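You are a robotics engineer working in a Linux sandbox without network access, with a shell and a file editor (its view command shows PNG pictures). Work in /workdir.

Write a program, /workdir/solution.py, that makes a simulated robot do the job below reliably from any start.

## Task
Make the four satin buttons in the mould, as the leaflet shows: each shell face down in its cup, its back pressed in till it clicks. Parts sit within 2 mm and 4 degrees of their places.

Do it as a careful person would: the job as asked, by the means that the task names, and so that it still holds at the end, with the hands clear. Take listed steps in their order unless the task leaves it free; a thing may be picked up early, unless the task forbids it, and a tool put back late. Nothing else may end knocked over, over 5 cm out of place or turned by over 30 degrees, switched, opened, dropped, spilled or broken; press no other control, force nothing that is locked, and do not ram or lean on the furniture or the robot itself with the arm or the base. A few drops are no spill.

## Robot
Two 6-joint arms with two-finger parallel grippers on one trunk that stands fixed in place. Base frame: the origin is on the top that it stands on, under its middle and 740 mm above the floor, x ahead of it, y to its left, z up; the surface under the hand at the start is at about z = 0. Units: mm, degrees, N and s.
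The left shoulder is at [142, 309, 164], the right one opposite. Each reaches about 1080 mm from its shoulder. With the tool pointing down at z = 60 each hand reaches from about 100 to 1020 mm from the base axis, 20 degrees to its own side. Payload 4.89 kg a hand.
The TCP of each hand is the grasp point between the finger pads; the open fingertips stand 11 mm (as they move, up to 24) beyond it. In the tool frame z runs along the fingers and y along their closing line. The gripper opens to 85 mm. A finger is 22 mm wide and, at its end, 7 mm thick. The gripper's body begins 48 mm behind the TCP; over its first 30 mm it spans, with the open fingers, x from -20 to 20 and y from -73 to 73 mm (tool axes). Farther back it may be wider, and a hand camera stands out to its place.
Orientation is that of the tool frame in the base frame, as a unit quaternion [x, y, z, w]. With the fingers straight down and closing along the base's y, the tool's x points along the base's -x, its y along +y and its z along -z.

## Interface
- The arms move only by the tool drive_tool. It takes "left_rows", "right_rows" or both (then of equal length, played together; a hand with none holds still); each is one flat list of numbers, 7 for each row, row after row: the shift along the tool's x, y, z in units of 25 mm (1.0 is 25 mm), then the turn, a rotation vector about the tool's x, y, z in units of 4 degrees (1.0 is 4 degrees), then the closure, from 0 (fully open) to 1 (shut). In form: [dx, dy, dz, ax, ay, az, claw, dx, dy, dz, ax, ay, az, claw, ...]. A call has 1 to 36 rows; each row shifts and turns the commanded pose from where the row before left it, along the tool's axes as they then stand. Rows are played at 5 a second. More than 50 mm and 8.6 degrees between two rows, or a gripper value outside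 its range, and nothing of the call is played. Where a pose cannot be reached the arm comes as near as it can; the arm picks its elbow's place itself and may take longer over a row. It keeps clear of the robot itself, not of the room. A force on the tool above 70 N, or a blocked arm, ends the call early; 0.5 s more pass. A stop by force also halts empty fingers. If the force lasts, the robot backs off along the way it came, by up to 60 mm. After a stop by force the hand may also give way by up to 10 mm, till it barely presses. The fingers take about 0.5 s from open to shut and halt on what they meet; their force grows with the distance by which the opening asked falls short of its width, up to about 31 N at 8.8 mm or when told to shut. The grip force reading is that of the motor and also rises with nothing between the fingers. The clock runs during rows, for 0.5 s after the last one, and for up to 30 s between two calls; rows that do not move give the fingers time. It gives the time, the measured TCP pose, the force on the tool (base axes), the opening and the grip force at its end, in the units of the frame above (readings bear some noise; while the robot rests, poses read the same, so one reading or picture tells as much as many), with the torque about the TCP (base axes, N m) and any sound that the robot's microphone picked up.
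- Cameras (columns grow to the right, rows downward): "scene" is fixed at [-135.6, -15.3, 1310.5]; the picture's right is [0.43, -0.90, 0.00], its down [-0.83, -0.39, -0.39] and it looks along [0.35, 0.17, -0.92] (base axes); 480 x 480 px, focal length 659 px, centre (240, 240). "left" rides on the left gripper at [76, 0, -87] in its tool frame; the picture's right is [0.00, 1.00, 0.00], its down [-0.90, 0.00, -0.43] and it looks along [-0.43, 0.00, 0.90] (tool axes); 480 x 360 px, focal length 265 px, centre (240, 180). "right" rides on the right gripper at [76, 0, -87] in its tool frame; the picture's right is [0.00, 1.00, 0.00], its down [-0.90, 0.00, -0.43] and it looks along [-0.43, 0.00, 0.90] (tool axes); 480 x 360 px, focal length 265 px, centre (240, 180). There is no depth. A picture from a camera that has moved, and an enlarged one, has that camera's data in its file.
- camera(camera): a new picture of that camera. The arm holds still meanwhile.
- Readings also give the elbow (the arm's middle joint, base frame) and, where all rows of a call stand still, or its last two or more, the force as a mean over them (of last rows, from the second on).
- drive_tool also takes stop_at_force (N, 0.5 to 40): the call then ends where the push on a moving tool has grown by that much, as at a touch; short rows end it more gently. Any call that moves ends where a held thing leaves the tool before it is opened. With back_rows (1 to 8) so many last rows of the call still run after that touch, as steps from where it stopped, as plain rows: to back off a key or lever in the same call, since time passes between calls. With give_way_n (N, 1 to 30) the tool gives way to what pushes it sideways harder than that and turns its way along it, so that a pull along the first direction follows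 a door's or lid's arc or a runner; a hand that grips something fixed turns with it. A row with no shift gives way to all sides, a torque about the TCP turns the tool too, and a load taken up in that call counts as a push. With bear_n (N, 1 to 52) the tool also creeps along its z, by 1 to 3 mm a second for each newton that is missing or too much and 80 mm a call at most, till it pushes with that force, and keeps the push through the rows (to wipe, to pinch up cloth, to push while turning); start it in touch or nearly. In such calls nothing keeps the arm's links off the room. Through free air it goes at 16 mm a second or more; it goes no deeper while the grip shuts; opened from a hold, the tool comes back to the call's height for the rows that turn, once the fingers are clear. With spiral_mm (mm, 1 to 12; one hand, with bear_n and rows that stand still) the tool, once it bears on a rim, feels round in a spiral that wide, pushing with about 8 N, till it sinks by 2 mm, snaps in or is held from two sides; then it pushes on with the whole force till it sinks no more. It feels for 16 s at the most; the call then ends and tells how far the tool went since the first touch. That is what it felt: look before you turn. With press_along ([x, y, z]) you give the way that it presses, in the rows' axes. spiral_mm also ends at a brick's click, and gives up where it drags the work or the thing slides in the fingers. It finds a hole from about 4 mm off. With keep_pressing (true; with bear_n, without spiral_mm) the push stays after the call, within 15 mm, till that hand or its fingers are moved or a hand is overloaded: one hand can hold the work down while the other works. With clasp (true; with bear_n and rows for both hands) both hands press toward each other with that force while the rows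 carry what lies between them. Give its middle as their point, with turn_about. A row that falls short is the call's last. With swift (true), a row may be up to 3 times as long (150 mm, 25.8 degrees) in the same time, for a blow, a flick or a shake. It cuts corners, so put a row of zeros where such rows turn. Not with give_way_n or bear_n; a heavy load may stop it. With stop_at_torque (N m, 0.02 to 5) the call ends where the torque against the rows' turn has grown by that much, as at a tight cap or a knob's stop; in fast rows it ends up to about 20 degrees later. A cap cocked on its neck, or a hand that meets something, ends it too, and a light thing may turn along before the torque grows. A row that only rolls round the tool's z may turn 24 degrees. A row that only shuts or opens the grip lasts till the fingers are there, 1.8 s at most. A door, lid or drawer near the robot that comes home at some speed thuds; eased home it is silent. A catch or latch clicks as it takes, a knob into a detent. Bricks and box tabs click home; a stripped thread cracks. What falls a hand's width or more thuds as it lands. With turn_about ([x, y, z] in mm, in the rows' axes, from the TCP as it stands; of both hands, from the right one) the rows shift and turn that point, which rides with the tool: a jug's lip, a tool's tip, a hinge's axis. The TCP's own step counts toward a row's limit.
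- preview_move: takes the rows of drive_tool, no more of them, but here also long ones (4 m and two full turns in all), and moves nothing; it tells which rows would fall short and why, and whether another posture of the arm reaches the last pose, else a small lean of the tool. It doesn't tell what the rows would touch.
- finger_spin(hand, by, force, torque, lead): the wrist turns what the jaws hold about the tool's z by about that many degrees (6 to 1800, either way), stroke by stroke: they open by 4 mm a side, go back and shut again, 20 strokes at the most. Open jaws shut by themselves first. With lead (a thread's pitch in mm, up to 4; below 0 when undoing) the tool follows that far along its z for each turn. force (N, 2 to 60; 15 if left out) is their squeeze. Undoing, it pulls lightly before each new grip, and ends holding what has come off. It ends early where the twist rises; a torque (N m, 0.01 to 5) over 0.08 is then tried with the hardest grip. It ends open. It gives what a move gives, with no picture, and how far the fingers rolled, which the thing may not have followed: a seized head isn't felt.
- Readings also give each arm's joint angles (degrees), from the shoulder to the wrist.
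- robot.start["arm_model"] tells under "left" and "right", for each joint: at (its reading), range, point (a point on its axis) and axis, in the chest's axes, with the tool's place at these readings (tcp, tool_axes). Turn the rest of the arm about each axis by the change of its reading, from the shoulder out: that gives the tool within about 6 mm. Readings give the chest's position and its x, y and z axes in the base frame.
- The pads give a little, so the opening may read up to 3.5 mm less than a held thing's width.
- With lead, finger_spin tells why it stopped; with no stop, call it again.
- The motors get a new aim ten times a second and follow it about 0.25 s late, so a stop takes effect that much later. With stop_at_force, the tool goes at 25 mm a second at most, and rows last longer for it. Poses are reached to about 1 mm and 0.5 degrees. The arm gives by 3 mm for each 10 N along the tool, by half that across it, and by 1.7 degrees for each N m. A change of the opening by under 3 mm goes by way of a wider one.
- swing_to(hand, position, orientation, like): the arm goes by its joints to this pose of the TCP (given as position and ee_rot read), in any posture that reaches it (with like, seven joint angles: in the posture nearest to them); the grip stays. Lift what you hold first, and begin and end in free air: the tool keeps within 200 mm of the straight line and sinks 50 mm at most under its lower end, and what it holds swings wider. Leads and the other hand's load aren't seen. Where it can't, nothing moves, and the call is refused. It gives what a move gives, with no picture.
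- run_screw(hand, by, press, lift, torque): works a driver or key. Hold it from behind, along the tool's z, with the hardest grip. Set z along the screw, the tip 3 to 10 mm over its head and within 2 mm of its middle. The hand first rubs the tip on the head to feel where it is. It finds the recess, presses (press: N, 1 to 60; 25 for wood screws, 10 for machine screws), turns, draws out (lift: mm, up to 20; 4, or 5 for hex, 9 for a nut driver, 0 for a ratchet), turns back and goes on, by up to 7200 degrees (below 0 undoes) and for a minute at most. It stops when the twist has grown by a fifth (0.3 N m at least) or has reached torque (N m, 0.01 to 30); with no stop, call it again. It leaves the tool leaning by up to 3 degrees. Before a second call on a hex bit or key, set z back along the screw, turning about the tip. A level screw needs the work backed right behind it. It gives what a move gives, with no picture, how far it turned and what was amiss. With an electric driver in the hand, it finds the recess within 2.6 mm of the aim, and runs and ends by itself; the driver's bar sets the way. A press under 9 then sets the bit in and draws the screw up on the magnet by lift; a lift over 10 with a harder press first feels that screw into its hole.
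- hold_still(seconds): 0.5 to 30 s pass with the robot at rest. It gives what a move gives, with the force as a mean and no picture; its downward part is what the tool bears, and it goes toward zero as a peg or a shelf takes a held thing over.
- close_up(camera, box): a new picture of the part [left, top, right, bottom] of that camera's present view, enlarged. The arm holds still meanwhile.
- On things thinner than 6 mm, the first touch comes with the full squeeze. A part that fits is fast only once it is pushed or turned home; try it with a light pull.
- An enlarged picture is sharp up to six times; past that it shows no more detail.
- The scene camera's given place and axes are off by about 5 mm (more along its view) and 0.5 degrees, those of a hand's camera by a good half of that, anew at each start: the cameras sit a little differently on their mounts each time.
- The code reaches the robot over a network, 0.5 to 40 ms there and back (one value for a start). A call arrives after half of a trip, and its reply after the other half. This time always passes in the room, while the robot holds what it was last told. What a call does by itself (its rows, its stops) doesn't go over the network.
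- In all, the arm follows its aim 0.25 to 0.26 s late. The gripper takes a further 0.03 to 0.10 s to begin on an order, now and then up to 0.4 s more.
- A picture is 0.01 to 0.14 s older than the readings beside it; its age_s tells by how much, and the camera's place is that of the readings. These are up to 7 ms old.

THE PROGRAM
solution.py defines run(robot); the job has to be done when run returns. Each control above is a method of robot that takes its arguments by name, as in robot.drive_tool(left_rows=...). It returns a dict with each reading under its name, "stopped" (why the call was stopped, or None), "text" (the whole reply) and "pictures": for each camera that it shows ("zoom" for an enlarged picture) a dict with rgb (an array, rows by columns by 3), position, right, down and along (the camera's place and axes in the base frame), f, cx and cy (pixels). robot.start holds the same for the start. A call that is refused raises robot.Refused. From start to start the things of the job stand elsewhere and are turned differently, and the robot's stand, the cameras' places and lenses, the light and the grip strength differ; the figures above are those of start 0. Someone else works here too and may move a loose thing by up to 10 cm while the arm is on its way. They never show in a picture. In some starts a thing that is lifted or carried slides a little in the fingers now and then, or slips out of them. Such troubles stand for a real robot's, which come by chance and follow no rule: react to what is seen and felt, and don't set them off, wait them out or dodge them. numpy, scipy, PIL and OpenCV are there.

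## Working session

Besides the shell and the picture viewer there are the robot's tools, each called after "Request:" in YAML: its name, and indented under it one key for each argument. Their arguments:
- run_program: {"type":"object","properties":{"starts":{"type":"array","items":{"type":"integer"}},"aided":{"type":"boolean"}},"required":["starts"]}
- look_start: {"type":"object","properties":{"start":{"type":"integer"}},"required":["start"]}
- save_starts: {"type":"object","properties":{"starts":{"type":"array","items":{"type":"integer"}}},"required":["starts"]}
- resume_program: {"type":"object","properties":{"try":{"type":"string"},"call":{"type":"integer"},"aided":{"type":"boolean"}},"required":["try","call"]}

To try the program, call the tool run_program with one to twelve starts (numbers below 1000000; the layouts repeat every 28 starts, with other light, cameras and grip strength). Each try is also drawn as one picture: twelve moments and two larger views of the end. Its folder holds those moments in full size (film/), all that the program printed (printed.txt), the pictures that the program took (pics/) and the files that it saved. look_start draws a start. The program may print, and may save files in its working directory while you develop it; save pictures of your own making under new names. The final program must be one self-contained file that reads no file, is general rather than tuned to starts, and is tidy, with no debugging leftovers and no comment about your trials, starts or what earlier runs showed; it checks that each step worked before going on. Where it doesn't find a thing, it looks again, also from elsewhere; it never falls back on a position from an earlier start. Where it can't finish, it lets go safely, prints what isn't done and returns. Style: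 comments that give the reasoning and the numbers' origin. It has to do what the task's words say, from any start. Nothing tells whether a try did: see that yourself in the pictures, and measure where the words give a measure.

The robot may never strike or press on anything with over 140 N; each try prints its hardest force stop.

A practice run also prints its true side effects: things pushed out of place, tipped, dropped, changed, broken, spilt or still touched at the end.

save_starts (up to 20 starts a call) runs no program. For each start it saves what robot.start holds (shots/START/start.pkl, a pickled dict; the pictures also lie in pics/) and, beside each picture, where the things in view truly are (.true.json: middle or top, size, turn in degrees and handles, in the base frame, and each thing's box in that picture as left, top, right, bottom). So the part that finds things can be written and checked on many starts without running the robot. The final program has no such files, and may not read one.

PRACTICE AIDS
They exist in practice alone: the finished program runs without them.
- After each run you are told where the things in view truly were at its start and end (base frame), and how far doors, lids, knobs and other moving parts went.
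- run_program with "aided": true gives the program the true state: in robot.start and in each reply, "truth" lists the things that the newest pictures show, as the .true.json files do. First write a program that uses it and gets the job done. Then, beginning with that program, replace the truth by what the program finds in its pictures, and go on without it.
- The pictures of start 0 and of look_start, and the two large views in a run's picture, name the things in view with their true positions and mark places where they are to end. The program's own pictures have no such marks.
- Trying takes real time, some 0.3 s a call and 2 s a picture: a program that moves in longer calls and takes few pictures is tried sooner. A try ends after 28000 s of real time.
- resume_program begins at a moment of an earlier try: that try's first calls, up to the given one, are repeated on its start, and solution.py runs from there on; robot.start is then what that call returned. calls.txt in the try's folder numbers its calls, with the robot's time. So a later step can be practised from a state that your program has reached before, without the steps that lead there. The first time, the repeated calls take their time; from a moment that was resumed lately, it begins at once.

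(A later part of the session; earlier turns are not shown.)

```bash
cd /workdir; grep -v "match " runs/039*/log.txt | cut -c1-190 | head -60
```

```text
[17] spot False 0.91 [174.  70.] ('small back', array([173.8,  70.5,   0. ])) [('smalln back', [174.0, 71.0, 7.0], 0)]
[18] spot False 0.91 [310. -46.] ('small back', array([311.1, -44.4,   0. ])) [('smalln back', [311.0, -44.0, 7.0], 0)]
[19] spot False 0.72 [260.  -4.] None []
[23] spot False 0.94 [ 42. 156.] ('large back', array([ 40.7, 155.8,   0. ])) [('largen back', [40.0, 156.0, 7.0], 0)]
[24] spot False 0.65 [260.  -2.] None []
[28] spot False 0.69 [260. 254.] None []
[32] spot False 0.87 [ 432. -316.] None []
[33] spot False 0.72 [260.  -4.] None []
[37] spot False 0.72 [260. 254.] None []
[41] spot False 0.7 [262. 252.] None []
[45] spot False 0.89 [ 430. -316.] None []
[46] spot False 0.72 [262.  -4.] None []
[80] spot True 0.92 [174.  70.] ('small back', array([173.8,  70.9,   0. ])) [('smalln back', [174.0, 71.0, 7.0], 0)]
[81] spot True 0.91 [310. -46.] ('small back', array([311.1, -44.1,   0. ])) [('smalln back', [311.0, -44.0, 7.0], 0)]
[82] spot True 0.69 [262.  -4.] None []
[83] spot True 0.67 [ 16. -54.] ('large back', array([ 12.2, -46. ,   0. ])) [('largen back', [12.0, -46.0, 7.0], 0)]
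[84] spot True 0.67 [-8. 90.] None []
[85] spot True 0.43 [ 88. 492.] None []
[89] spot True 0.94 [ 42. 156.] ('large back', array([ 40.7, 155.6,   0. ])) [('largen back', [40.0, 156.0, 7.0], 0)]
[89] pick large back [ 12.2 -46.    0. ]
[116] calibrated 16 0.11 [ 1.4000e-01 -3.2390e+01 -1.1101e+02  1.6000e-01  1.0000e-01  3.0000e-02] [[260.5, 210.4], [260.2, 146.1], [260.1, 87.9], [259.7, 33.6]]
[125] TROUBLE no hand has room at [ 12. -46.] [ 234.8  125.6   77.9 -179.7] 85.3 [('large shell', [260.0, 210.0, 24.0], 0), ('large shell', [260.0, 146.0, 24.0], 0), ('small shell', [260.0, 
[130]  approach left -181
[149]  set down [175.26914419 164.62343553   0.        ] []
[153] spot False 0.73 [260. 254.] None []
[157] spot False 0.93 [ 42. 158.] ('large back', array([ 41.3, 157.4,   0. ])) [('largen back', [40.0, 156.0, 7.0], 0)]
[158] spot False 0.93 [176.  72.] ('small back', array([174.4,  71.7,   0. ])) [('smalln back', [174.0, 71.0, 7.0], 0)]
[159] spot False 0.92 [310. -42.] ('small back', array([311. , -44.1,   0. ])) [('smalln back', [311.0, -44.0, 7.0], 0)]
[163] spot False 0.89 [ 430. -316.] None []
[167] spot False 0.88 [ 430. -316.] None []
[168] spot False 0.75 [260.  -4.] None []
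[172] spot False 0.73 [258. 254.] None []
[177] spot False 0.88 [ 430. -316.] None []
[178] spot False 0.82 [264.  -4.] None []
[218] spot True 0.72 [260. 254.] None []
[219] spot True 0.48 [ -8. 464.] None []
[220] spot True 0.4 [ 80. 362.] None []
[224] spot True 0.94 [ 42. 158.] ('large back', array([ 41.3, 157.7,   0. ])) [('largen back', [40.0, 156.0, 7.0], 0)]
[225] spot True 0.93 [176.  72.] ('small back', array([174.4,  72.1,   0. ])) [('smalln back', [174.0, 71.0, 7.0], 0)]
[226] spot True 0.92 [310. -42.] ('small back', array([310.9, -43.8,   0. ])) [('smalln back', [311.0, -44.0, 7.0], 0)]
[230] spot True 0.91 [ 430. -316.] None []
[231] spot True 0.61 [ 16. -52.] ('large back', array([ 13.1, -43.9,   0. ])) [('largen back', [12.0, -46.0, 7.0], 0)]
[231] pick large back [ 41.3 157.7   0. ]
[233]  approach left -87
[234]  seen ('large back', array([ 40.1, 156.2,   0. ])) [('largen back', [40.0, 156.0, 7.0], 0)]
[236]  seen ('large back', array([ 40.2, 156.5,   0. ])) [('largen back', [40.0, 156.0, 7.0], 0)]
[245]  approach left -85
[247]  hold [ 0.1 -0.  29.8] w 12.0 ('true', [-0.4, -0.2, 0.3], 0)
[253]  down [0.2 0.8 1.2] False 12.0
[254]  pressed [ 0.2  0.2 -0.3] True
[262]  flat large back -0.1 True 3.2
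[264]  placed [-0.6  0.4] [('large shell', [260.0, 210.0, 24.0], 0), ('largen back', [260.0, 210.0, 32.0], 0)]
[264] pick large back [ 13.1 -43.9   0. ]
[286] TROUBLE no hand has room at [ 13. -44.] [290.7 100.8 400.   52.4] 25.9 [('large shell', [260.0, 210.0, 24.0], 0), ('large shell', [260.0, 146.0, 24.0], 0), ('small shell', [260.0, 34.0
[290] spot False 0.9 [310. -46.] ('small back', array([311.1, -44.3,   0. ])) [('smalln back', [311.0, -44.0, 7.0], 0)]
[291] spot False 0.71 [260.  -4.] None []
[295] spot False 0.92 [176.  70.] ('small back', array([174.7,  70.8,   0. ])) [('smalln back', [174.0, 71.0, 7.0], 0)]
[296] spot False 0.68 [260.  -2.] None []
[300] spot False 0.69 [260. 254.] None []
[301] spot False 0.67 [ 94. 554.] None []
```

```bash
cd /workdir; ls; wc -l src/*; cat dev/build.sh; cat dev/debug.py; cat dev/stat.py
```

```text
dev
pics
runs
shots
solution.py
src
src_v1
src_v2
start0
view
  110 src/a_head.py
  129 src/b_view.py
  239 src/c_find.py
  203 src/d_plan.py
  146 src/e_hand.py
  458 src/f_job.py
 1285 total
cd /workdir; cat src/[a-f]_*.py dev/debug.py > solution.py; python3 -c "import solution"


LAST = {}


def dbg(*a):
    with open("log.txt", "a") as f:
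        print(f"[{LAST.get('n', 0)}]", *a, file=f)


def truth(hand, foot, within=25):
    return [(t["name"][:5] + t["name"][-6:], t["centre"], t.get("tilt")) for t in LAST.get("truth") or []
            if "centre" in t and "button" in t["name"] and distance(t["centre"], foot) < within]


def held_truth(hand, kind, hold):
    """True middle of the held part, from where it is thought to be, in tool axes."""
    middle = hand.position + hand.axes @ hold + (5.5 if kind in SHELLS else 7) * UP
    found = [t for t in LAST.get("truth") or [] if "centre" in t and t["name"].startswith(kind.name[:5])
             and t["name"].endswith(kind.name[-4:])]
    t = min(found, key=lambda t: np.linalg.norm(t["centre"] - middle), default=None)
    return t and ("true", ((t["centre"] - middle) @ hand.axes).round(1).tolist(), t.get("tilt"))


class Spy:
    def __init__(self, robot):
        self.robot, self.start, self.Refused = robot, robot.start, robot.Refused

    def __getattr__(self, name):
        def call(**k):
            reply = getattr(self.robot, name)(**k)
            LAST["n"] = LAST.get("n", 0) + 1
            if reply.get("pictures"):
                LAST["truth"], LAST["fresh"] = reply.get("truth"), True
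            with open("moves.txt", "a") as f:
                side = "left" if "left_rows" in k else "right"
                extra = [l[:160] for l in reply["text"].splitlines() if not l.startswith(("left", "right", "chest", "time_s"))]
                print(LAST["n"], name, len(k.get(side + "_rows", [])) // 7, *[reply.get(side + q) for q in ("_position", "_wrist_force", "_grip_width", "_grasp_force")], reply.get("time_s"), extra, file=f)
            return reply
        return call


plain_view = Hand.view


def spy_view(self, picture):
    view = plain_view(self, picture)
    if LAST.get("fresh"):
        LAST["fresh"] = False
        import pickle
        with open("views.pkl", "ab") as f:
            pickle.dump((LAST["n"], self.name, view.gripper, self.mount, self.grey, LAST.get("truth"),
                         {k: v for k, v in picture.items() if k != "rgb"},
                         cv2.imencode(".jpg", picture["rgb"], [cv2.IMWRITE_JPEG_QUALITY, 97, cv2.IMWRITE_JPEG_SAMPLING_FACTOR, cv2.IMWRITE_JPEG_SAMPLING_FACTOR_444])[1]), f)
    return view


Hand.view = spy_view
plain_run = run


def run(robot):
    plain_run(Spy(robot))
from common import *
pat=sys.argv[1]; verbose=len(sys.argv)>2
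nums=lambda t:[float(x) for x in re.findall(r'-?\d+\.?\d*',t)]
fl=[];dn={'s':[],'b':[]};pl=[]
for d in sorted(glob.glob(f'/workdir/runs/{pat}*')):
    if not os.path.exists(d+'/log.txt'): continue
    run=os.path.basename(d); notes=[]; kind=None
    for n,ev,l in events(run):
        if ev=='pick': kind=l.split()[3]
        if ev=='down': dn[kind[0]].append(nums(l)[1:4])
        if ev=='flat': fl.append(nums(l)[1])
        if ev=='placed':
            if 'False' in l: notes.append(l.strip()[:170])
            else: pl.append(np.hypot(*nums(l)[1:3]))
        if ev=='hold' and 'true' in l:
            t=nums(l[l.index('true'):])
            if np.abs(t[:3]).max()>1.8 or t[3]>5: notes.append(l.strip()[:170])
        if ev in('TROUBLE','retrieve','gripped','DROP','turn','draw','drawn'): notes.append(l.strip()[:170])
        if ev=='flat' and abs(nums(l)[1])>0.5: notes.append(l.strip())
        if ev=='spot' and 'array' in l and l.strip().endswith('[]'): notes.append('FALSE ID '+l.strip())
    print(run,'snaps',open(d+'/moves.txt').read().count('snap'),'thuds',open(d+'/moves.txt').read().count('thud'),open(d+'/printed.txt').read().strip().split('\n')[-1][:100])
    for x in notes: print('    ',x)
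if verbose:
    for k,a in dn.items(): a=np.array(a); print('down',k,len(a),'xy max',np.hypot(*a[:,:2].T).max().round(1),'z',np.percentile(a[:,2],[0,5,50,95,100]))
    print('flat',np.percentile(fl,[0,5,50,95,100]),'placed',np.percentile(pl,[50,95,100]))
```

```bash
cd /workdir; cat src/a_*.py src/b_*.py
```

```text
"""Make four satin-covered buttons in the mould, in the order of the leaflet:
two large shells, two small shells, two large backs, two small backs.

Units are mm, degrees and N, in the base frame. A pose is (x, y, z, yaw) of a
hand that points straight down. At yaw 0 it closes along y and its camera is on
the robot's side.
"""

import itertools
from collections import Counter
from dataclasses import dataclass, field, replace

import cv2
import numpy as np
from scipy import ndimage, optimize
from scipy.spatial.transform import Rotation


# --- The things of the job ---------------------------------------------------
# Heights were felt with the fingertips, profiles measured in close-up pictures.

BOARD_TOP = 16.0
CUP_FLOOR = 18.0
CUP_RIM = 24.0
SHELL_HEIGHT = 11.0
BACK_HEIGHT = 14.0
BUTTON_TOP = CUP_FLOOR + SHELL_HEIGHT   # a shell's rim, and flush with it the disc of its back
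SHANK_RADIUS = 6.0
BOARD_HALF_SIZE = (119.0, 34.5)
MAST_FOOT_RADIUS, MAST_FOOT_HEIGHT = 48.0, 75.0     # the drum at the origin that bears the scene camera's mast


@dataclass(frozen=True)
class Kind:
    """A round thing. Rings are (radius, height over its foot) about its axis."""
    name: str
    radius: float
    colour: str
    outline: tuple              # the rings that make its silhouette
    inner: tuple = ()           # rings that show inside the silhouette
    top: float = 0.0            # height of its rim or disc over its foot
    width: float = 0.0          # where the fingers take it
    tip_height: float = 0.0     # of the fingertips over its foot, when they do
    grip: float = 0.0           # the opening that is asked for then
    press_height: float = 0.0   # over its foot, of where the fingertips press it home
    press_opening: float = 0.0
    press_force: float = 0.0


def shell_kind(name, radius, colour):
    # Satin clings to a pad's edge that digs into it. So the pads cover the whole
    # side, and squeeze with a third of their force. The shell then hangs 2 mm
    # deep in its cup when the fingertips reach the cup's rim; they press it home by its own rim.
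    return Kind(name, radius, colour, outline=((radius, 3.0), (radius, 9.8), (radius - 1.0, SHELL_HEIGHT)),
                inner=((radius - 5.2, 7.0),), top=SHELL_HEIGHT, width=2 * radius, tip_height=2.3,
                grip=2 * radius - 4, press_height=SHELL_HEIGHT, press_opening=2 * radius - 12, press_force=10.0)


def back_kind(name, radius):
    # Taken by the shank, with the fingertips just clear of the disc, and as firmly
    # as can be: it is pressed in from there, with about twice the force of its click.
    # Shut fingers then press on the shank's top, where they have no edge to catch on.
    # The disc's side mirrors the mat, so it is its top edge that shows.
    return Kind(name, radius, "metal", outline=((radius - 0.1, 3.3), (SHANK_RADIUS - 0.3, BACK_HEIGHT - 1.0)),
                top=4.0, width=2 * SHANK_RADIUS, tip_height=5.5,
                grip=0.0, press_height=BACK_HEIGHT - 0.4, press_opening=0.0, press_force=25.0)


def cup_kind(name, radius):
    return Kind(name, radius, "blue", outline=((radius, 0.5), (radius, 5.7)), top=CUP_RIM - BOARD_TOP)


LARGE_SHELL, SMALL_SHELL = shell_kind("large shell", 19.0, "black"), shell_kind("small shell", 14.5, "ivory")
LARGE_BACK, SMALL_BACK = back_kind("large back", 16.5), back_kind("small back", 12.0)
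LARGE_CUP, SMALL_CUP = cup_kind("large cup", 24.5), cup_kind("small cup", 20.0)
TAB = Kind("tab", 11.5, "metal", outline=(), top=5.0)     # two of them screw the board down, at its ends
SHELL_FOR = {LARGE_CUP: LARGE_SHELL, SMALL_CUP: SMALL_SHELL}
BACK_FOR = {LARGE_CUP: LARGE_BACK, SMALL_CUP: SMALL_BACK}
SHELLS, BACKS = tuple(SHELL_FOR.values()), tuple(BACK_FOR.values())


@dataclass(eq=False)
class Thing:
    kind: Kind
    foot: np.ndarray        # middle of its underside
    holds: list = field(default_factory=list)   # for a cup: the kinds now in it

    def seat(self, kind):
        """For a cup: where the foot of a part belongs."""
        return np.append(self.foot[:2], BUTTON_TOP - kind.top)


class Stuck(Exception):
    """A step that could not be done."""


def unit(degrees):
    angle = np.radians(degrees)
    return np.stack([np.cos(angle), np.sin(angle)], -1)


def bearing(vector):
    return np.degrees(np.arctan2(vector[..., 1], vector[..., 0]))


def distance(a, b):
    """Distance as seen from above."""
    return float(np.hypot(a[0] - b[0], a[1] - b[1]))


# --- Measuring in pictures ---------------------------------------------------

def fingertips(opening):
    """How far the fingertips stand beyond the TCP; felt on the table."""
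    return float(np.interp(opening, [0, 13, 30, 38, 47, 60, 85],
                           [23.9, 24.3, 23.7, 22.8, 21.5, 19.0, 10.9]))


class View:
    """A picture from a hand's camera. `gripper` is the TCP, the tool's axes and
    the opening at that moment. `mount` is the camera's place from the TCP and
    the error of its given axes (mm and degrees, both in those axes)."""

    def __init__(self, picture, gripper, mount):
        self.picture, self.gripper = picture, gripper
        axes = np.column_stack([picture["right"], picture["down"], picture["along"]])
        self.origin = gripper[0] + axes @ mount[:3]
        self.axes = axes @ Rotation.from_rotvec(mount[3:], degrees=True).as_matrix()
        self.centre = np.array([picture["cx"], picture["cy"]])
        self.size = np.array(picture["rgb"].shape[1::-1])

    def pixels(self, points):
        local = (points - self.origin) @ self.axes
        return self.centre + self.picture["f"] * local[..., :2] / np.maximum(local[..., 2:], 1.0)

    def on_plane(self, pixels, z):
        rays = ((pixels - self.centre) / self.picture["f"]) @ self.axes[:, :2].T + self.axes[:, 2]
        return self.origin + rays * (z - self.origin[2]) / rays[..., 2:]

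    def mm_per_pixel(self, point):
        return float(np.linalg.norm(point - self.origin)) / self.picture["f"]

    def shows(self, points):
        """Which points lie in the picture, and not behind the mast's foot or the fingers."""
        pixels = self.pixels(points)
        shown = np.all((pixels > 1) & (pixels < self.size - 1), axis=-1)
        for z in np.linspace(0, MAST_FOOT_HEIGHT, 4):
            passing = self.on_plane(pixels, np.maximum(z, points[..., 2:]))
            shown &= np.linalg.norm(passing[..., :2], axis=-1) > MAST_FOOT_RADIUS + 1
        tcp, axes, opening = self.gripper
        eye, points = (self.origin - tcp) @ axes, (points - tcp) @ axes
        # Follow each ray through slices of the fingers, from their tips back.
        # The pad is 22 by 7 mm; farther back the links spread to both sides.
        for back in (-1, 2, 5, 8, 12, 16, 20, 25, 30, 36, 43, 50, 58):
            share = (fingertips(opening) - back - eye[2]) / np.maximum(points[..., 2] - eye[2], 1.0)
            x, y = (np.abs(eye[k] + share * (points[..., k] - eye[k])) for k in (0, 1))
            shown &= ~((share < 1) & (x < 13 + np.clip(back - 30, 0, 8))
                       & (y > opening / 2 - 1.5 - max(back - 43, 0))
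                       & (y < opening / 2 + 10 + 0.7 * max(back - 8, 0)))
        return shown

    def colours(self, blur):
        """Log colours as (lightness, red - green, blue - green). In log terms
        a shadow or the exposure changes the first of them alone."""
        rgb = cv2.GaussianBlur(self.picture["rgb"].astype(np.float32), (0, 0), blur)
        red, green, blue = np.moveaxis(np.log(rgb + 10.0), -1, 0)
        return np.dstack([(red + green + blue) / 3, red - green, blue - green])

    def sample(self, image, points):
        # Pixel (0, 0) covers the square from 0 to 1, hence the half.
        pixels = (self.pixels(points) - 0.5).astype(np.float32)
        grid = pixels.reshape(-1, pixels.shape[-2], 2)
        values = cv2.remap(image, grid, None, cv2.INTER_LINEAR, borderMode=cv2.BORDER_REPLICATE)
        return values.reshape(points.shape[:-1] + (-1,))


SPOKES = np.pad(unit(np.arange(0.0, 360.0, 5.0)), ((0, 0), (0, 1)))
UP = np.array([0.0, 0.0, 1.0])
# Hue counts more than lightness, so that a thing's edge wins over that of its shadow.
HUE_WEIGHTS = np.float32([1.0, 3.0, 3.0])


def edge_points(view, kind, foot):
    """Where a thing's edges lie, from its foot, and their outward directions."""
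    radii, heights = np.array(kind.outline).T
    # Along each spoke the silhouette belongs to the ring that looks farthest out.
    reach = (SPOKES @ (foot - view.origin))[:, None] + radii
    ring = np.argmax(reach / (view.origin[2] - foot[2] - heights), axis=1)
    points = [SPOKES * radii[ring, None] + UP * heights[ring, None]]
    points += [SPOKES * radius + UP * height for radius, height in kind.inner]
    return np.vstack(points), np.tile(SPOKES, (len(points), 1))


def edge_strength(view, colours, points, outward, half_step):
    """Colour change across the points."""
    change = (view.sample(colours, points + half_step * outward)
              - view.sample(colours, points - half_step * outward))
    return np.linalg.norm(change * HUE_WEIGHTS, axis=-1)


def fit(view, kind, guess, search):
    """Find a thing of known shape and height within `search` mm of a guess.

    Returns its foot, and the share of its edge points at which the picture
    bears it out.
    """
    pixel = view.mm_per_pixel(guess)
    colours = view.colours(max(0.6, 0.15 / pixel))
    points, outward = edge_points(view, kind, guess)
    seen = view.shows(guess + points)
    if seen.sum() < 8:
        return guess, 0.0
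    points, outward = points[seen], outward[seen]

    # Roughly: the shift at which most points meet an edge, however strong.
    half_step = max(0.45, pixel)
    steps = np.arange(-search, search + 0.01, half_step)
    shifts = np.stack(np.meshgrid(steps, steps, [0.0]), -1).reshape(-1, 3)
    strength = edge_strength(view, colours, guess + shifts[:, None] + points, outward, half_step)
    foot = guess + shifts[np.argmax(np.mean(strength / (strength + 0.2), axis=1))]

    # Finely: least squares on the sharpest change along each spoke. The thing may
    # look a little too large or small; that must not pull its middle to one side.
    half_step = max(0.2, 0.7 * pixel)
    offsets = np.linspace(-4, 4, 33) * half_step
    effects = np.column_stack([outward[:, :2], np.ones(len(outward))])
    for _ in range(2):
        lines = foot + points + offsets[:, None, None] * outward
        strength = edge_strength(view, colours, lines, outward, half_step)
        misses, sharp = offsets[strength.argmax(axis=0)], strength.max(axis=0) > 0.06
        change = np.zeros(3)
        for width in (4, 3, 2, 1.5, 1, 1, 1):
            rest = (misses - effects @ change) / half_step
            weighted = effects.T * sharp / (1 + (rest / width) ** 2) ** 2
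            change = np.linalg.solve(weighted @ effects + np.diag([0.05, 0.05, 3.0]), weighted @ misses)
        foot = foot + np.append(change[:2], 0.0)
    return foot, float(np.mean(sharp & (np.abs(rest) < 1.5)))
```

```bash
cd /workdir; cat src/c_*.py src/d_*.py
```

```text
# --- Finding things ----------------------------------------------------------

CELL = 2.0      # about one pixel of a picture from the survey height
# The work area as a grid: from the robot to past the leaflet, between the arms' bases and a little more.
GRID = np.stack(np.meshgrid(np.arange(-60, 640, CELL), np.arange(-340, 640, CELL), [0.0]), -1)[:, :, 0]
GREY_FROM_MAT = np.array([0.15, 0.04])  # paper and bare metal are this much redder and bluer than the mat


def grey_of(views):
    """The hue that grey has for this camera in this light. Most of the work area is bare mat."""
    points = GRID[::5, ::5]
    hues = [view.sample(view.colours(1.0), points)[view.shows(points)][:, 1:] for view in views]
    return np.median(np.vstack(hues), axis=0) + GREY_FROM_MAT


def tones(view, grey, blur=1.0):
    """The picture as lightness, and how much redder and bluer than grey it is."""
    image = view.colours(blur) - np.float32([0.0, *grey])
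    # Glare is clipped to white whatever the light's hue, and comes from bare metal.
    image[image[..., 0] > np.log(245), 1:] = 0.0
    return image


def find_cups(views, grey):
    """Four blue discs in a row, the two large ones first; or nothing."""
    discs = []
    points = GRID + (CUP_RIM - 3) * UP
    for view in views:
        hue = view.sample(tones(view, grey, 0.7), points)[..., 1:]
        shown = view.shows(points)
        labels, count = ndimage.label(ndimage.binary_fill_holes(hue[..., 1] - hue[..., 0] > 0.35) | ~shown)
        for label in range(1, count + 1):
            patch = points[labels == label]
            middle, radius = patch.mean(axis=0), CELL * np.sqrt(len(patch) / np.pi)
            is_round = np.linalg.norm(patch - middle, axis=1).max() < radius + 5
            if is_round and 17 < radius < 29 and all(distance(middle, other) > 20 for other, _ in discs):
                discs.append((middle, radius))
    for row in itertools.permutations(discs, 4):
        middles, radii = map(np.array, zip(*row))
        gaps = np.linalg.norm(np.diff(middles, axis=0), axis=1)
        straight = gaps.sum() - distance(middles[0], middles[-1]) < 2
        if straight and np.all((gaps > 45) & (gaps < 80)) and radii[:2].min() > radii[2:].max():
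            return [Thing(kind, np.append(middle[:2], BOARD_TOP))
                    for kind, middle in zip((LARGE_CUP, LARGE_CUP, SMALL_CUP, SMALL_CUP), middles)]
    return []


@dataclass
class Leaflet:
    """An A3 card that leans back from its front edge onto a stand."""
    front: np.ndarray       # middle of the front edge
    heading: float          # direction in which it leans
    HALF_WIDTH, DEPTH, TOP_BACK, HEIGHT = 210.0, 195.0, 135.0, 265.0

    def gap(self, points):
        line = points[..., :2] - self.front
        back, aside = line @ unit(self.heading), np.abs(line @ unit(self.heading + 90)) - self.HALF_WIDTH
        slope = np.arctan2(self.HEIGHT, self.TOP_BACK)
        before = points[..., 2] * np.cos(slope) - back * np.sin(slope)
        around = np.maximum.reduce([before, back - self.DEPTH, points[..., 2] - self.HEIGHT])
        both = (around > 0) & (aside > 0)
        return np.where(both, np.hypot(around, aside), np.maximum(around, aside))

    def hides(self, view, point):
        return self.gap(np.linspace(view.origin, point, 100)).min() < 3

    @classmethod
    def border(cls, places, inset):
        """Points along the card's front and sides, so far inside its edges,
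        for each place (x and y of the front edge's middle, heading)."""
        side = cls.HALF_WIDTH - inset
        aside, up = np.array([(a, inset) for a in np.linspace(-side, side, 14)]
                             + [(a, b) for a in (-side, side) for b in np.linspace(25, 150, 5)]).T
        up = up / np.hypot(cls.TOP_BACK, cls.HEIGHT)
        level = (places[:, None, :2] + aside[:, None] * unit(places[:, None, 2] + 90)
                 + cls.TOP_BACK * up[:, None] * unit(places[:, None, 2]))
        return np.dstack([level, np.broadcast_to(cls.HEIGHT * up, level.shape[:2])])


def find_leaflet(views, grey):
    """The place at which the card's outline has paper inside it and none outside."""
    papers = []
    for view in views:
        pixels = np.stack(np.meshgrid(*map(np.arange, view.size)), -1) + 0.5
        paper = np.linalg.norm(tones(view, grey)[..., 1:], axis=-1) < 0.07
        paper = np.where(view.shows(view.on_plane(pixels, 0.0)), paper, np.nan).astype(np.float32)
        papers.append(np.pad(paper[1:-1, 1:-1], 1, constant_values=np.nan))

    def best(middle, spread, step, inset):
        axes = [np.arange(m - s, m + s + 0.01, d) for m, s, d in zip(middle, spread, step)]
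        places = np.stack(np.meshgrid(*axes), -1).reshape(-1, 3)
        inside, outside = Leaflet.border(places, inset), Leaflet.border(places, -inset)
        contrast = np.array([(view.sample(paper, inside) - view.sample(paper, outside))[..., 0]
                             for view, paper in zip(views, papers)])
        score = (np.nansum(contrast, axis=0) / np.maximum(np.isfinite(contrast).sum(axis=0), 1)).mean(axis=1)
        return places[score.argmax()], score.max()

    place, score = best((460, 120, 0), (160, 400, 36), (10, 20, 4), 12.0)
    place, _ = best(place, (14, 24, 4), (2, 3, 1), 4.0)
    return Leaflet(place[:2], place[2]) if score > 0.4 else None


def uncovered(view, points, parts):
    """Which points of a level grid show, and are not covered by one of these parts."""
    shown = view.shows(points)
    for part in parts:
        middle = view.on_plane(view.pixels(part.foot + part.kind.top * UP), points[0, 0, 2])
        shown &= np.linalg.norm(points - middle, axis=-1) > part.kind.radius + 1
    return shown


def round_spots(view, grey, least, known=()):
    """Scores and places of patches of a part's size and hue, the best first.
    A part that lies by itself in plain view scores about 0.9."""
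    points = GRID + 5 * UP
    _, red, blue = np.moveaxis(view.sample(tones(view, grey, 0.7), points), -1, 0)
    # Black, metal and ivory pass; the mat, the wood, the cups and yellow card don't.
    plain = ((np.abs(red) < 0.1) & (blue > -0.3) & (blue < 0.15) & uncovered(view, points, known)).astype(np.float32)
    spread = CELL * np.hypot(*np.mgrid[-14:15, -14:15])
    score = 0.0
    for part in SHELLS + BACKS:
        disc, ring = spread < part.radius - 1, np.abs(spread - part.radius - 5) < 2
        score = np.maximum(score, cv2.filter2D(plain, -1, disc / disc.sum() - ring / ring.sum()))
    score = ndimage.gaussian_filter(score, 1.0)
    peaks = (score == ndimage.maximum_filter(score, 13)) & (score > least)
    return sorted(zip(score[peaks], GRID[peaks]), key=lambda spot: -spot[0])


def in_plain_view(view, spot):
    return view.shows(spot + 22 * SPOKES).mean() > 0.9


def coloured_like(colour, view, grey):
    """An image that is 1 where the picture has this colour."""
    lightness, red, blue = np.moveaxis(tones(view, grey), -1, 0)
    # Black satin is darker than the mat, the wood and the cups; the other parts are lighter.
    # Ivory has 0.08 or more less blue than grey has, metal no less.
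    neutral = (np.abs(red) < 0.09) & (blue > -0.3) & (blue < 0.15)
    dark = lightness < np.median(lightness[~neutral] if (~neutral).any() else lightness) - 0.1
    match = {"black": dark, "ivory": ~dark & (blue < -0.04), "metal": ~dark & (blue >= -0.04)}[colour]
    return (neutral & match).astype(np.float32)


def measure(view, grey, kind, guess, search):
    """The foot of a part of this kind that lies level and right way up near a guess,
    or None. A part in plain view bears out 0.6 or more of its edge points."""
    foot, share = fit(view, kind, guess, search)
    image = coloured_like(kind.colour, view, grey)

    def coloured(radius, height):
        ring = foot + radius * SPOKES + height * UP
        shown = view.shows(ring)
        return view.sample(image, ring)[shown].sum() / max(shown.sum(), 1)

    # A shell that lies face down has bare metal in its middle, not satin.
    face_up = kind in SHELLS and coloured(0.6 * (kind.radius - 9), 7.0) > 0.65
    return foot if share > 0.5 and coloured(kind.radius - 1.3, kind.top) > 0.4 and not face_up else None


def identify(view, grey, guess, search):
    """The part that lies near a guess, or None."""
    # Largest first: the rings inside a part can pass for a smaller one.
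    for kind in sorted(SHELLS + BACKS, key=lambda kind: -kind.radius):
        foot = measure(view, grey, kind, guess, search)
        if foot is not None:
            return Thing(kind, foot)
    return None


def best_match(view, grey, kind, place, known):
    """How well the picture shows a patch of this kind's colours and size within 30 mm
    of a place, and where. That also finds a part that lies askew or on others.
    Parts score over 0.55, and other things under 0.35."""
    steps = np.arange(-55.0, 56.0)
    points = place + np.stack(np.meshgrid(steps, steps, [0.0]), -1)[:, :, 0]
    image = np.maximum(coloured_like(kind.colour, view, grey), coloured_like("metal", view, grey))
    counted = uncovered(view, points, known).astype(np.float32)
    coloured = view.sample(image, points)[..., 0] * counted
    spread = np.hypot(*np.mgrid[-25:26, -25:26]) - kind.radius
    disc, ring = (shape / shape.sum() for shape in (spread < -1, np.abs(spread - 4) < 2))
    # Up to half of the part may lie over or under a known thing.
    filled = cv2.filter2D(coloured, -1, disc) / np.maximum(cv2.filter2D(counted, -1, disc), 0.5)
    score = ndimage.gaussian_filter(filled - cv2.filter2D(coloured, -1, ring), 1.5)
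    score[np.linalg.norm(points - place, axis=-1) > 30] = 0.0
    return float(score.max()), points[score >= score.max() - 0.05].mean(axis=0)


def hues_around(view, grey, place, radius):
    """Red and blue, from grey, all over a disc; nothing unless the whole of it shows."""
    points = place + np.linspace(0.2, 1.0, 5)[:, None, None] * radius * SPOKES
    return view.sample(tones(view, grey), points)[..., 1:].T if view.shows(points).all() else None


def is_bare(view, grey, place):
    hues = hues_around(view, grey, place, 30.0)
    return hues is not None and np.mean(np.linalg.norm(hues.T + GREY_FROM_MAT, axis=-1) < 0.09) > 0.97


def is_on_mat(view, grey, place):
    """Whether the mat shows on at least one side; the things on the side table have wood all round."""
    hues = view.sample(tones(view, grey), place + 24 * SPOKES)[:, 1:]
    return np.mean(np.linalg.norm(hues + GREY_FROM_MAT, axis=-1) < 0.09) > 0.3


def is_empty(view, grey, cup):
    hues = hues_around(view, grey, np.append(cup.foot[:2], CUP_RIM), 10.0)
    return hues is not None and np.mean(hues[1] - hues[0] > 0.35) > 0.9


def calibrate(views, cups, given):
    """The camera's true mount and the cups' places, such that all views agree.
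    Views from opposite sides and from two heights tell the two apart."""
    mount, feet = given, np.array([cup.foot for cup in cups])
    usual = np.array([3.0, 3.0, 3.0, 0.3, 0.3, 0.3])    # the mount's error as the manual gives it
    rim = (CUP_RIM - BOARD_TOP) * UP
    for search in (10.0, 3.0):
        sightings = []
        for view in views:
            view = View(view.picture, view.gripper, mount)
            for index, cup in enumerate(cups):
                foot, share = fit(view, cup.kind, feet[index], search)
                if share > 0.6 and view.shows(foot + cup.kind.radius * SPOKES).mean() > 0.7:
                    sightings.append((view, index, view.pixels(foot + rim)))
        if len(sightings) < 10:
            return None

        def misses(unknown):
            places = unknown[6:].reshape(-1, 2)
            seen = [View(view.picture, view.gripper, unknown[:6]).on_plane(pixel, CUP_RIM)[:2] - places[index]
                    for view, index, pixel in sightings]
            return np.concatenate(seen + [0.2 * (unknown[:6] - given) / usual])

        result = optimize.least_squares(misses, np.append(mount, feet[:, :2]), loss="soft_l1", f_scale=0.3)
        mount, feet[:, :2] = result.x[:6], result.x[6:].reshape(-1, 2)
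    scatter = np.sqrt(np.mean(result.fun[:-6] ** 2))
    dbg("calibrated", len(sightings), round(scatter, 2), mount.round(2), feet[:, :2].round(1).tolist())
    return (mount, feet) if scatter < 0.5 else None


# --- Keeping clear -----------------------------------------------------------

TRAVEL_Z = 76.0     # a carried part then passes 7 mm or more over a finished button
HIGH_Z = 400.0      # over all that stands on the tables; the leaflets reach 300
WRIST_RANGE = 168.0     # the last joint stops at 175 degrees
SIDE = {"left": 1.0, "right": -1.0}


def closure_for(opening):
    """The closure that gives this opening; read off the gripper."""
    return float(np.interp(opening, [0, 13.3, 21.3, 29.9, 38.2, 47.2, 60.2, 85],
                           [1.0, 0.85, 0.75, 0.65, 0.55, 0.45, 0.3, 0.0]))


def tool_axes(yaw):
    cos, sin = unit(yaw)
    return np.array([[-cos, -sin, 0.0], [-sin, cos, 0.0], [0.0, 0.0, -1.0]])


def to_segment(points, a, b):
    a, line = np.asarray(a, float), np.subtract(b, a)
    share = np.clip((points - a) @ line / (line @ line), 0, 1)
    return np.linalg.norm(points - a - share[..., None] * line, axis=-1)


def to_box(points, middle, heading, half_size):
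    along = unit(heading)
    local = points - middle
    local = np.stack([local[..., :2] @ along, local[..., :2] @ [-along[1], along[0]], local[..., 2]], -1)
    outside = np.abs(local) - half_size
    return np.linalg.norm(np.maximum(outside, 0), axis=-1) + np.minimum(outside.max(axis=-1), 0)


class Arm:
    """An arm as a chain of balls, with its lengths taken from the arm model."""

    def __init__(self, name, model, chest):
        base, shoulder, _, elbow, wrist_1, wrist_2, wrist_3 = np.array(model["point"]) + chest
        across = np.array(model["axis"][1])

        def in_plane(line):
            return float(np.linalg.norm(line - (line @ across) * across))

        self.side, self.base = SIDE[name], base
        self.forearm_out = abs((wrist_1 - base) @ across)
        self.hand_out = abs((wrist_3 - base) @ across)
        self.upper, self.fore = in_plane(elbow - shoulder), in_plane(wrist_1 - elbow)
        self.hand_ahead = distance(wrist_3, wrist_2)
        self.wrist_height = wrist_2[2] - chest[2] - model["tcp"][2]

    def heading(self, places):
        """Where the arm points when its hand is at these places."""
        line = places[..., :2] - self.base[:2]
        reach = np.maximum(np.linalg.norm(line, axis=-1), self.hand_out)
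        return bearing(line) + self.side * np.degrees(np.arcsin(self.hand_out / reach))

    def yaws(self, place):
        """The ways in which the hand can be turned there."""
        return self.heading(place) + np.arange(-150, 151, 6)

    def balls(self, poses, opening):
        """Middles and radii of the balls at each pose, and how far within reach it is."""
        heading = self.heading(poses)
        ahead = np.pad(unit(heading), ((0, 0), (0, 1)))
        inward = np.pad(unit(heading - 90 * self.side), ((0, 0), (0, 1)))
        wrist_3 = poses[:, :3] + self.wrist_height * UP
        wrist_2 = wrist_3 - self.hand_ahead * ahead
        wrist_1 = wrist_2 - (self.hand_out - self.forearm_out) * inward
        root = self.base + self.forearm_out * inward
        out, rise = np.sum((wrist_1 - root) * ahead, axis=1), wrist_1[:, 2] - root[:, 2]
        span = np.hypot(out, rise)
        fold = (self.upper ** 2 + span ** 2 - self.fore ** 2) / (2 * self.upper * span)
        lift = np.arctan2(rise, out) + np.arccos(np.clip(fold, -1, 1))
        elbow = root + self.upper * (np.cos(lift)[:, None] * ahead + np.sin(lift)[:, None] * UP)
        # At its limit of 164 degrees the elbow leaves a span of 120 mm.
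        slack = np.where((out > 0) & (np.abs(poses[:, 3] - heading) < WRIST_RANGE),
                         np.minimum(span - 123, self.upper + self.fore - 4 - span), -np.inf)

        # The links' and housings' radii are measured in pictures of the robot.
        links = [(wrist_1, elbow, 45, 6), (wrist_1 - 20 * inward, wrist_2, 44, 4),
                 (wrist_2 - 20 * ahead, wrist_3, 44, 3), (wrist_3 + 20 * UP, poses[:, :3] + 95 * UP, 44, 4)]
        middles = [a + share * (b - a) for a, b, _, count in links for share in np.linspace(0, 1, count)]
        radii = [radius for _, _, radius, count in links for _ in range(count)]

        # Camera, knuckles, pads and fingertips, as x, y, z in the tool frame and radius.
        half, tip = opening / 2, fingertips(opening)
        gripper = [(76, 0, -95, 28), (50, 0, -115, 25)]
        for y in (-1, 1):
            gripper += [(0, y * 52, -65, 23), (0, y * (half + 20), -32, 20), (0, y * (half + 7), tip - 24, 13),
                        (-6, y * (half + 4), tip - 6, 6), (6, y * (half + 4), tip - 6, 6)]
        x_axis = np.pad(-unit(poses[:, 3]), ((0, 0), (0, 1)))
        y_axis = np.pad(unit(poses[:, 3] + 90), ((0, 0), (0, 1)))
        middles += [poses[:, :3] + x * x_axis + y * y_axis - z * UP for x, y, z, _ in gripper]
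        radii += [ball[3] for ball in gripper]
        return np.stack(middles, 1), np.array(radii, float), slack


class Table:
    """What stands where, and which ways are clear."""

    def __init__(self, arms):
        self.arms = arms
        self.leaflet = None
        self.cups = []
        self.parts = []

    def mould(self):
        """The middle of the mould, halfway between its outermost rims, and the direction of its row."""
        first, last = self.cups[0].foot, self.cups[-1].foot
        heading = float(bearing(first - last))
        return ((first + last)[:2] + (LARGE_CUP.radius - SMALL_CUP.radius) * unit(heading)) / 2, heading

    def beside_mould(self, points):
        middle, heading = self.mould()
        return to_box(points * (1, 1, 0), (*middle, 0), heading, (*BOARD_HALF_SIZE, np.inf))

    def tabs(self):
        middle, heading = self.mould()
        reach = (BOARD_HALF_SIZE[0] + 8) * unit(heading)
        return [Thing(TAB, np.append(middle + end * reach, 0.0)) for end in (-1, 1)]

    def steps_left(self):
        """In the leaflet's order: all shells and then all backs, the large ones first."""
        return [(cup, kinds[cup.kind]) for kinds in (SHELL_FOR, BACK_FOR) for cup in self.cups
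                if kinds[cup.kind] not in cup.holds]

    def missing(self):
        """The kinds of part that are neither in the mould nor known to lie somewhere."""
        wanted = Counter(kind for _, kind in self.steps_left())
        return list(wanted - Counter(part.kind for part in self.parts))

    def all_parts(self):
        return self.parts + [Thing(kind, cup.seat(kind)) for cup in self.cups for kind in cup.holds]

    def lookalikes(self, kind):
        """The known things that could pass for a part of this kind. For a back, only a shell's bare middle could."""
        return self.tabs() + [Thing(replace(part.kind, radius=part.kind.radius - 5.5), part.foot)
                              if kind in BACKS and part.kind in SHELLS else part for part in self.all_parts()]

    def highest(self):
        """The top of the mould with what is in it."""
        return max([BUTTON_TOP] + [part.foot[2] + BACK_HEIGHT for part in self.all_parts() if part.kind in BACKS])

    def low_things(self, place, yaw, inner, outer):
        """The height of each piece of the mould and the parts, and its gap to fingers
        that reach from `inner` to `outer` mm on both sides of a place."""
        swept = np.linspace(inner, outer, 8)
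        x, y = np.meshgrid(np.linspace(-11, 11, 7), np.append(swept, -swept))
        points = place + np.stack([x, y, 0 * x], -1) @ tool_axes(yaw).T
        things = [(BOARD_TOP, self.beside_mould(points).min())]
        for thing in self.cups + self.tabs() + self.all_parts():
            gap = np.linalg.norm(points[..., :2] - thing.foot[:2], axis=-1).min()
            things.append((thing.foot[2] + thing.kind.top, gap - thing.kind.radius))
            if thing.kind in BACKS:
                things.append((thing.foot[2] + BACK_HEIGHT, gap - SHANK_RADIUS))
        return things

    def crowding(self, place, yaw, opening, tip_z):
        """A cost for the low things within 10 mm of the fingers, which are 12 mm thick at their height."""
        things = self.low_things(place, yaw, opening / 2, opening / 2 + 12)
        return sum(max(10 - gap, 0) ** 2 / 5 for top, gap in things if top > tip_z - 1)

    def height_under(self, part, yaw, opening):
        """The top of the highest thing under fingers that close on a part."""
        things = self.low_things(part.foot, yaw, part.kind.radius - 3, opening / 2 + 7)
        return max([top for top, gap in things if gap < 2], default=0.0)

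    def clearance(self, arm, poses, opening):
        """Room to spare at each pose, from the end of the arm's reach and from the high things, beyond
        a margin: 10 mm from the leaflet, which tips easily, and 20 mm from the arms' bases."""
        points, radii, slack = arm.balls(poses, opening)
        # The mast between the arms: its foot, its bracket and its leaning pole. These
        # shapes are generous: preview_move objects only from 35 mm inside them.
        mast = np.minimum.reduce([to_segment(points, (0, 0, 0), (0, 0, 45)) - MAST_FOOT_RADIUS,
                                  to_box(points, (-5, 0, 90), 0, (87, 27, 12)),
                                  to_segment(points, (6, 0, 100), (-190, 0, 800)) - 18])
        gaps = [radii + 0.3 * (mast - radii + 30)]
        gaps += [to_segment(points, other.base * (1, 1, 0), other.base + 15 * UP) - 88
                 for other in self.arms.values()]
        if self.leaflet:
            gaps.append(self.leaflet.gap(points) - 10)
        return np.minimum((np.minimum.reduce(gaps) - radii).min(axis=1), slack)

    def way_clearance(self, arm, poses, opening):
        legs = [np.linspace(a, b, 2 + int(np.abs(b - a).max() / 12)) for a, b in zip(poses, poses[1:])]
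        return float(self.clearance(arm, np.vstack(legs), opening).min())

    def route(self, arm, start, goal, opening):
        """Waypoints to the goal: straight on if that is clear, else round by
        the nearest place from which it is, and turning the hand there."""
        ends = self.clearance(arm, np.array([start, goal]), opening).min()
        enough = min(ends, 8.0) - 2.0
        if self.way_clearance(arm, [start, goal], opening) >= enough:
            return [goal]
        places = [start[:2], goal[:2]] + [(x, y) for x in range(150, 401, 50) for y in range(-200, 501, 50)]
        height = max(start[2], goal[2])
        for place in sorted(places, key=lambda place: distance(place, start) + distance(place, goal)):
            way = [np.array([*place, height, start[3]]), np.array([*place, height, goal[3]]), goal]
            if self.way_clearance(arm, [start] + way, opening) >= enough:
                return way
        return None
```

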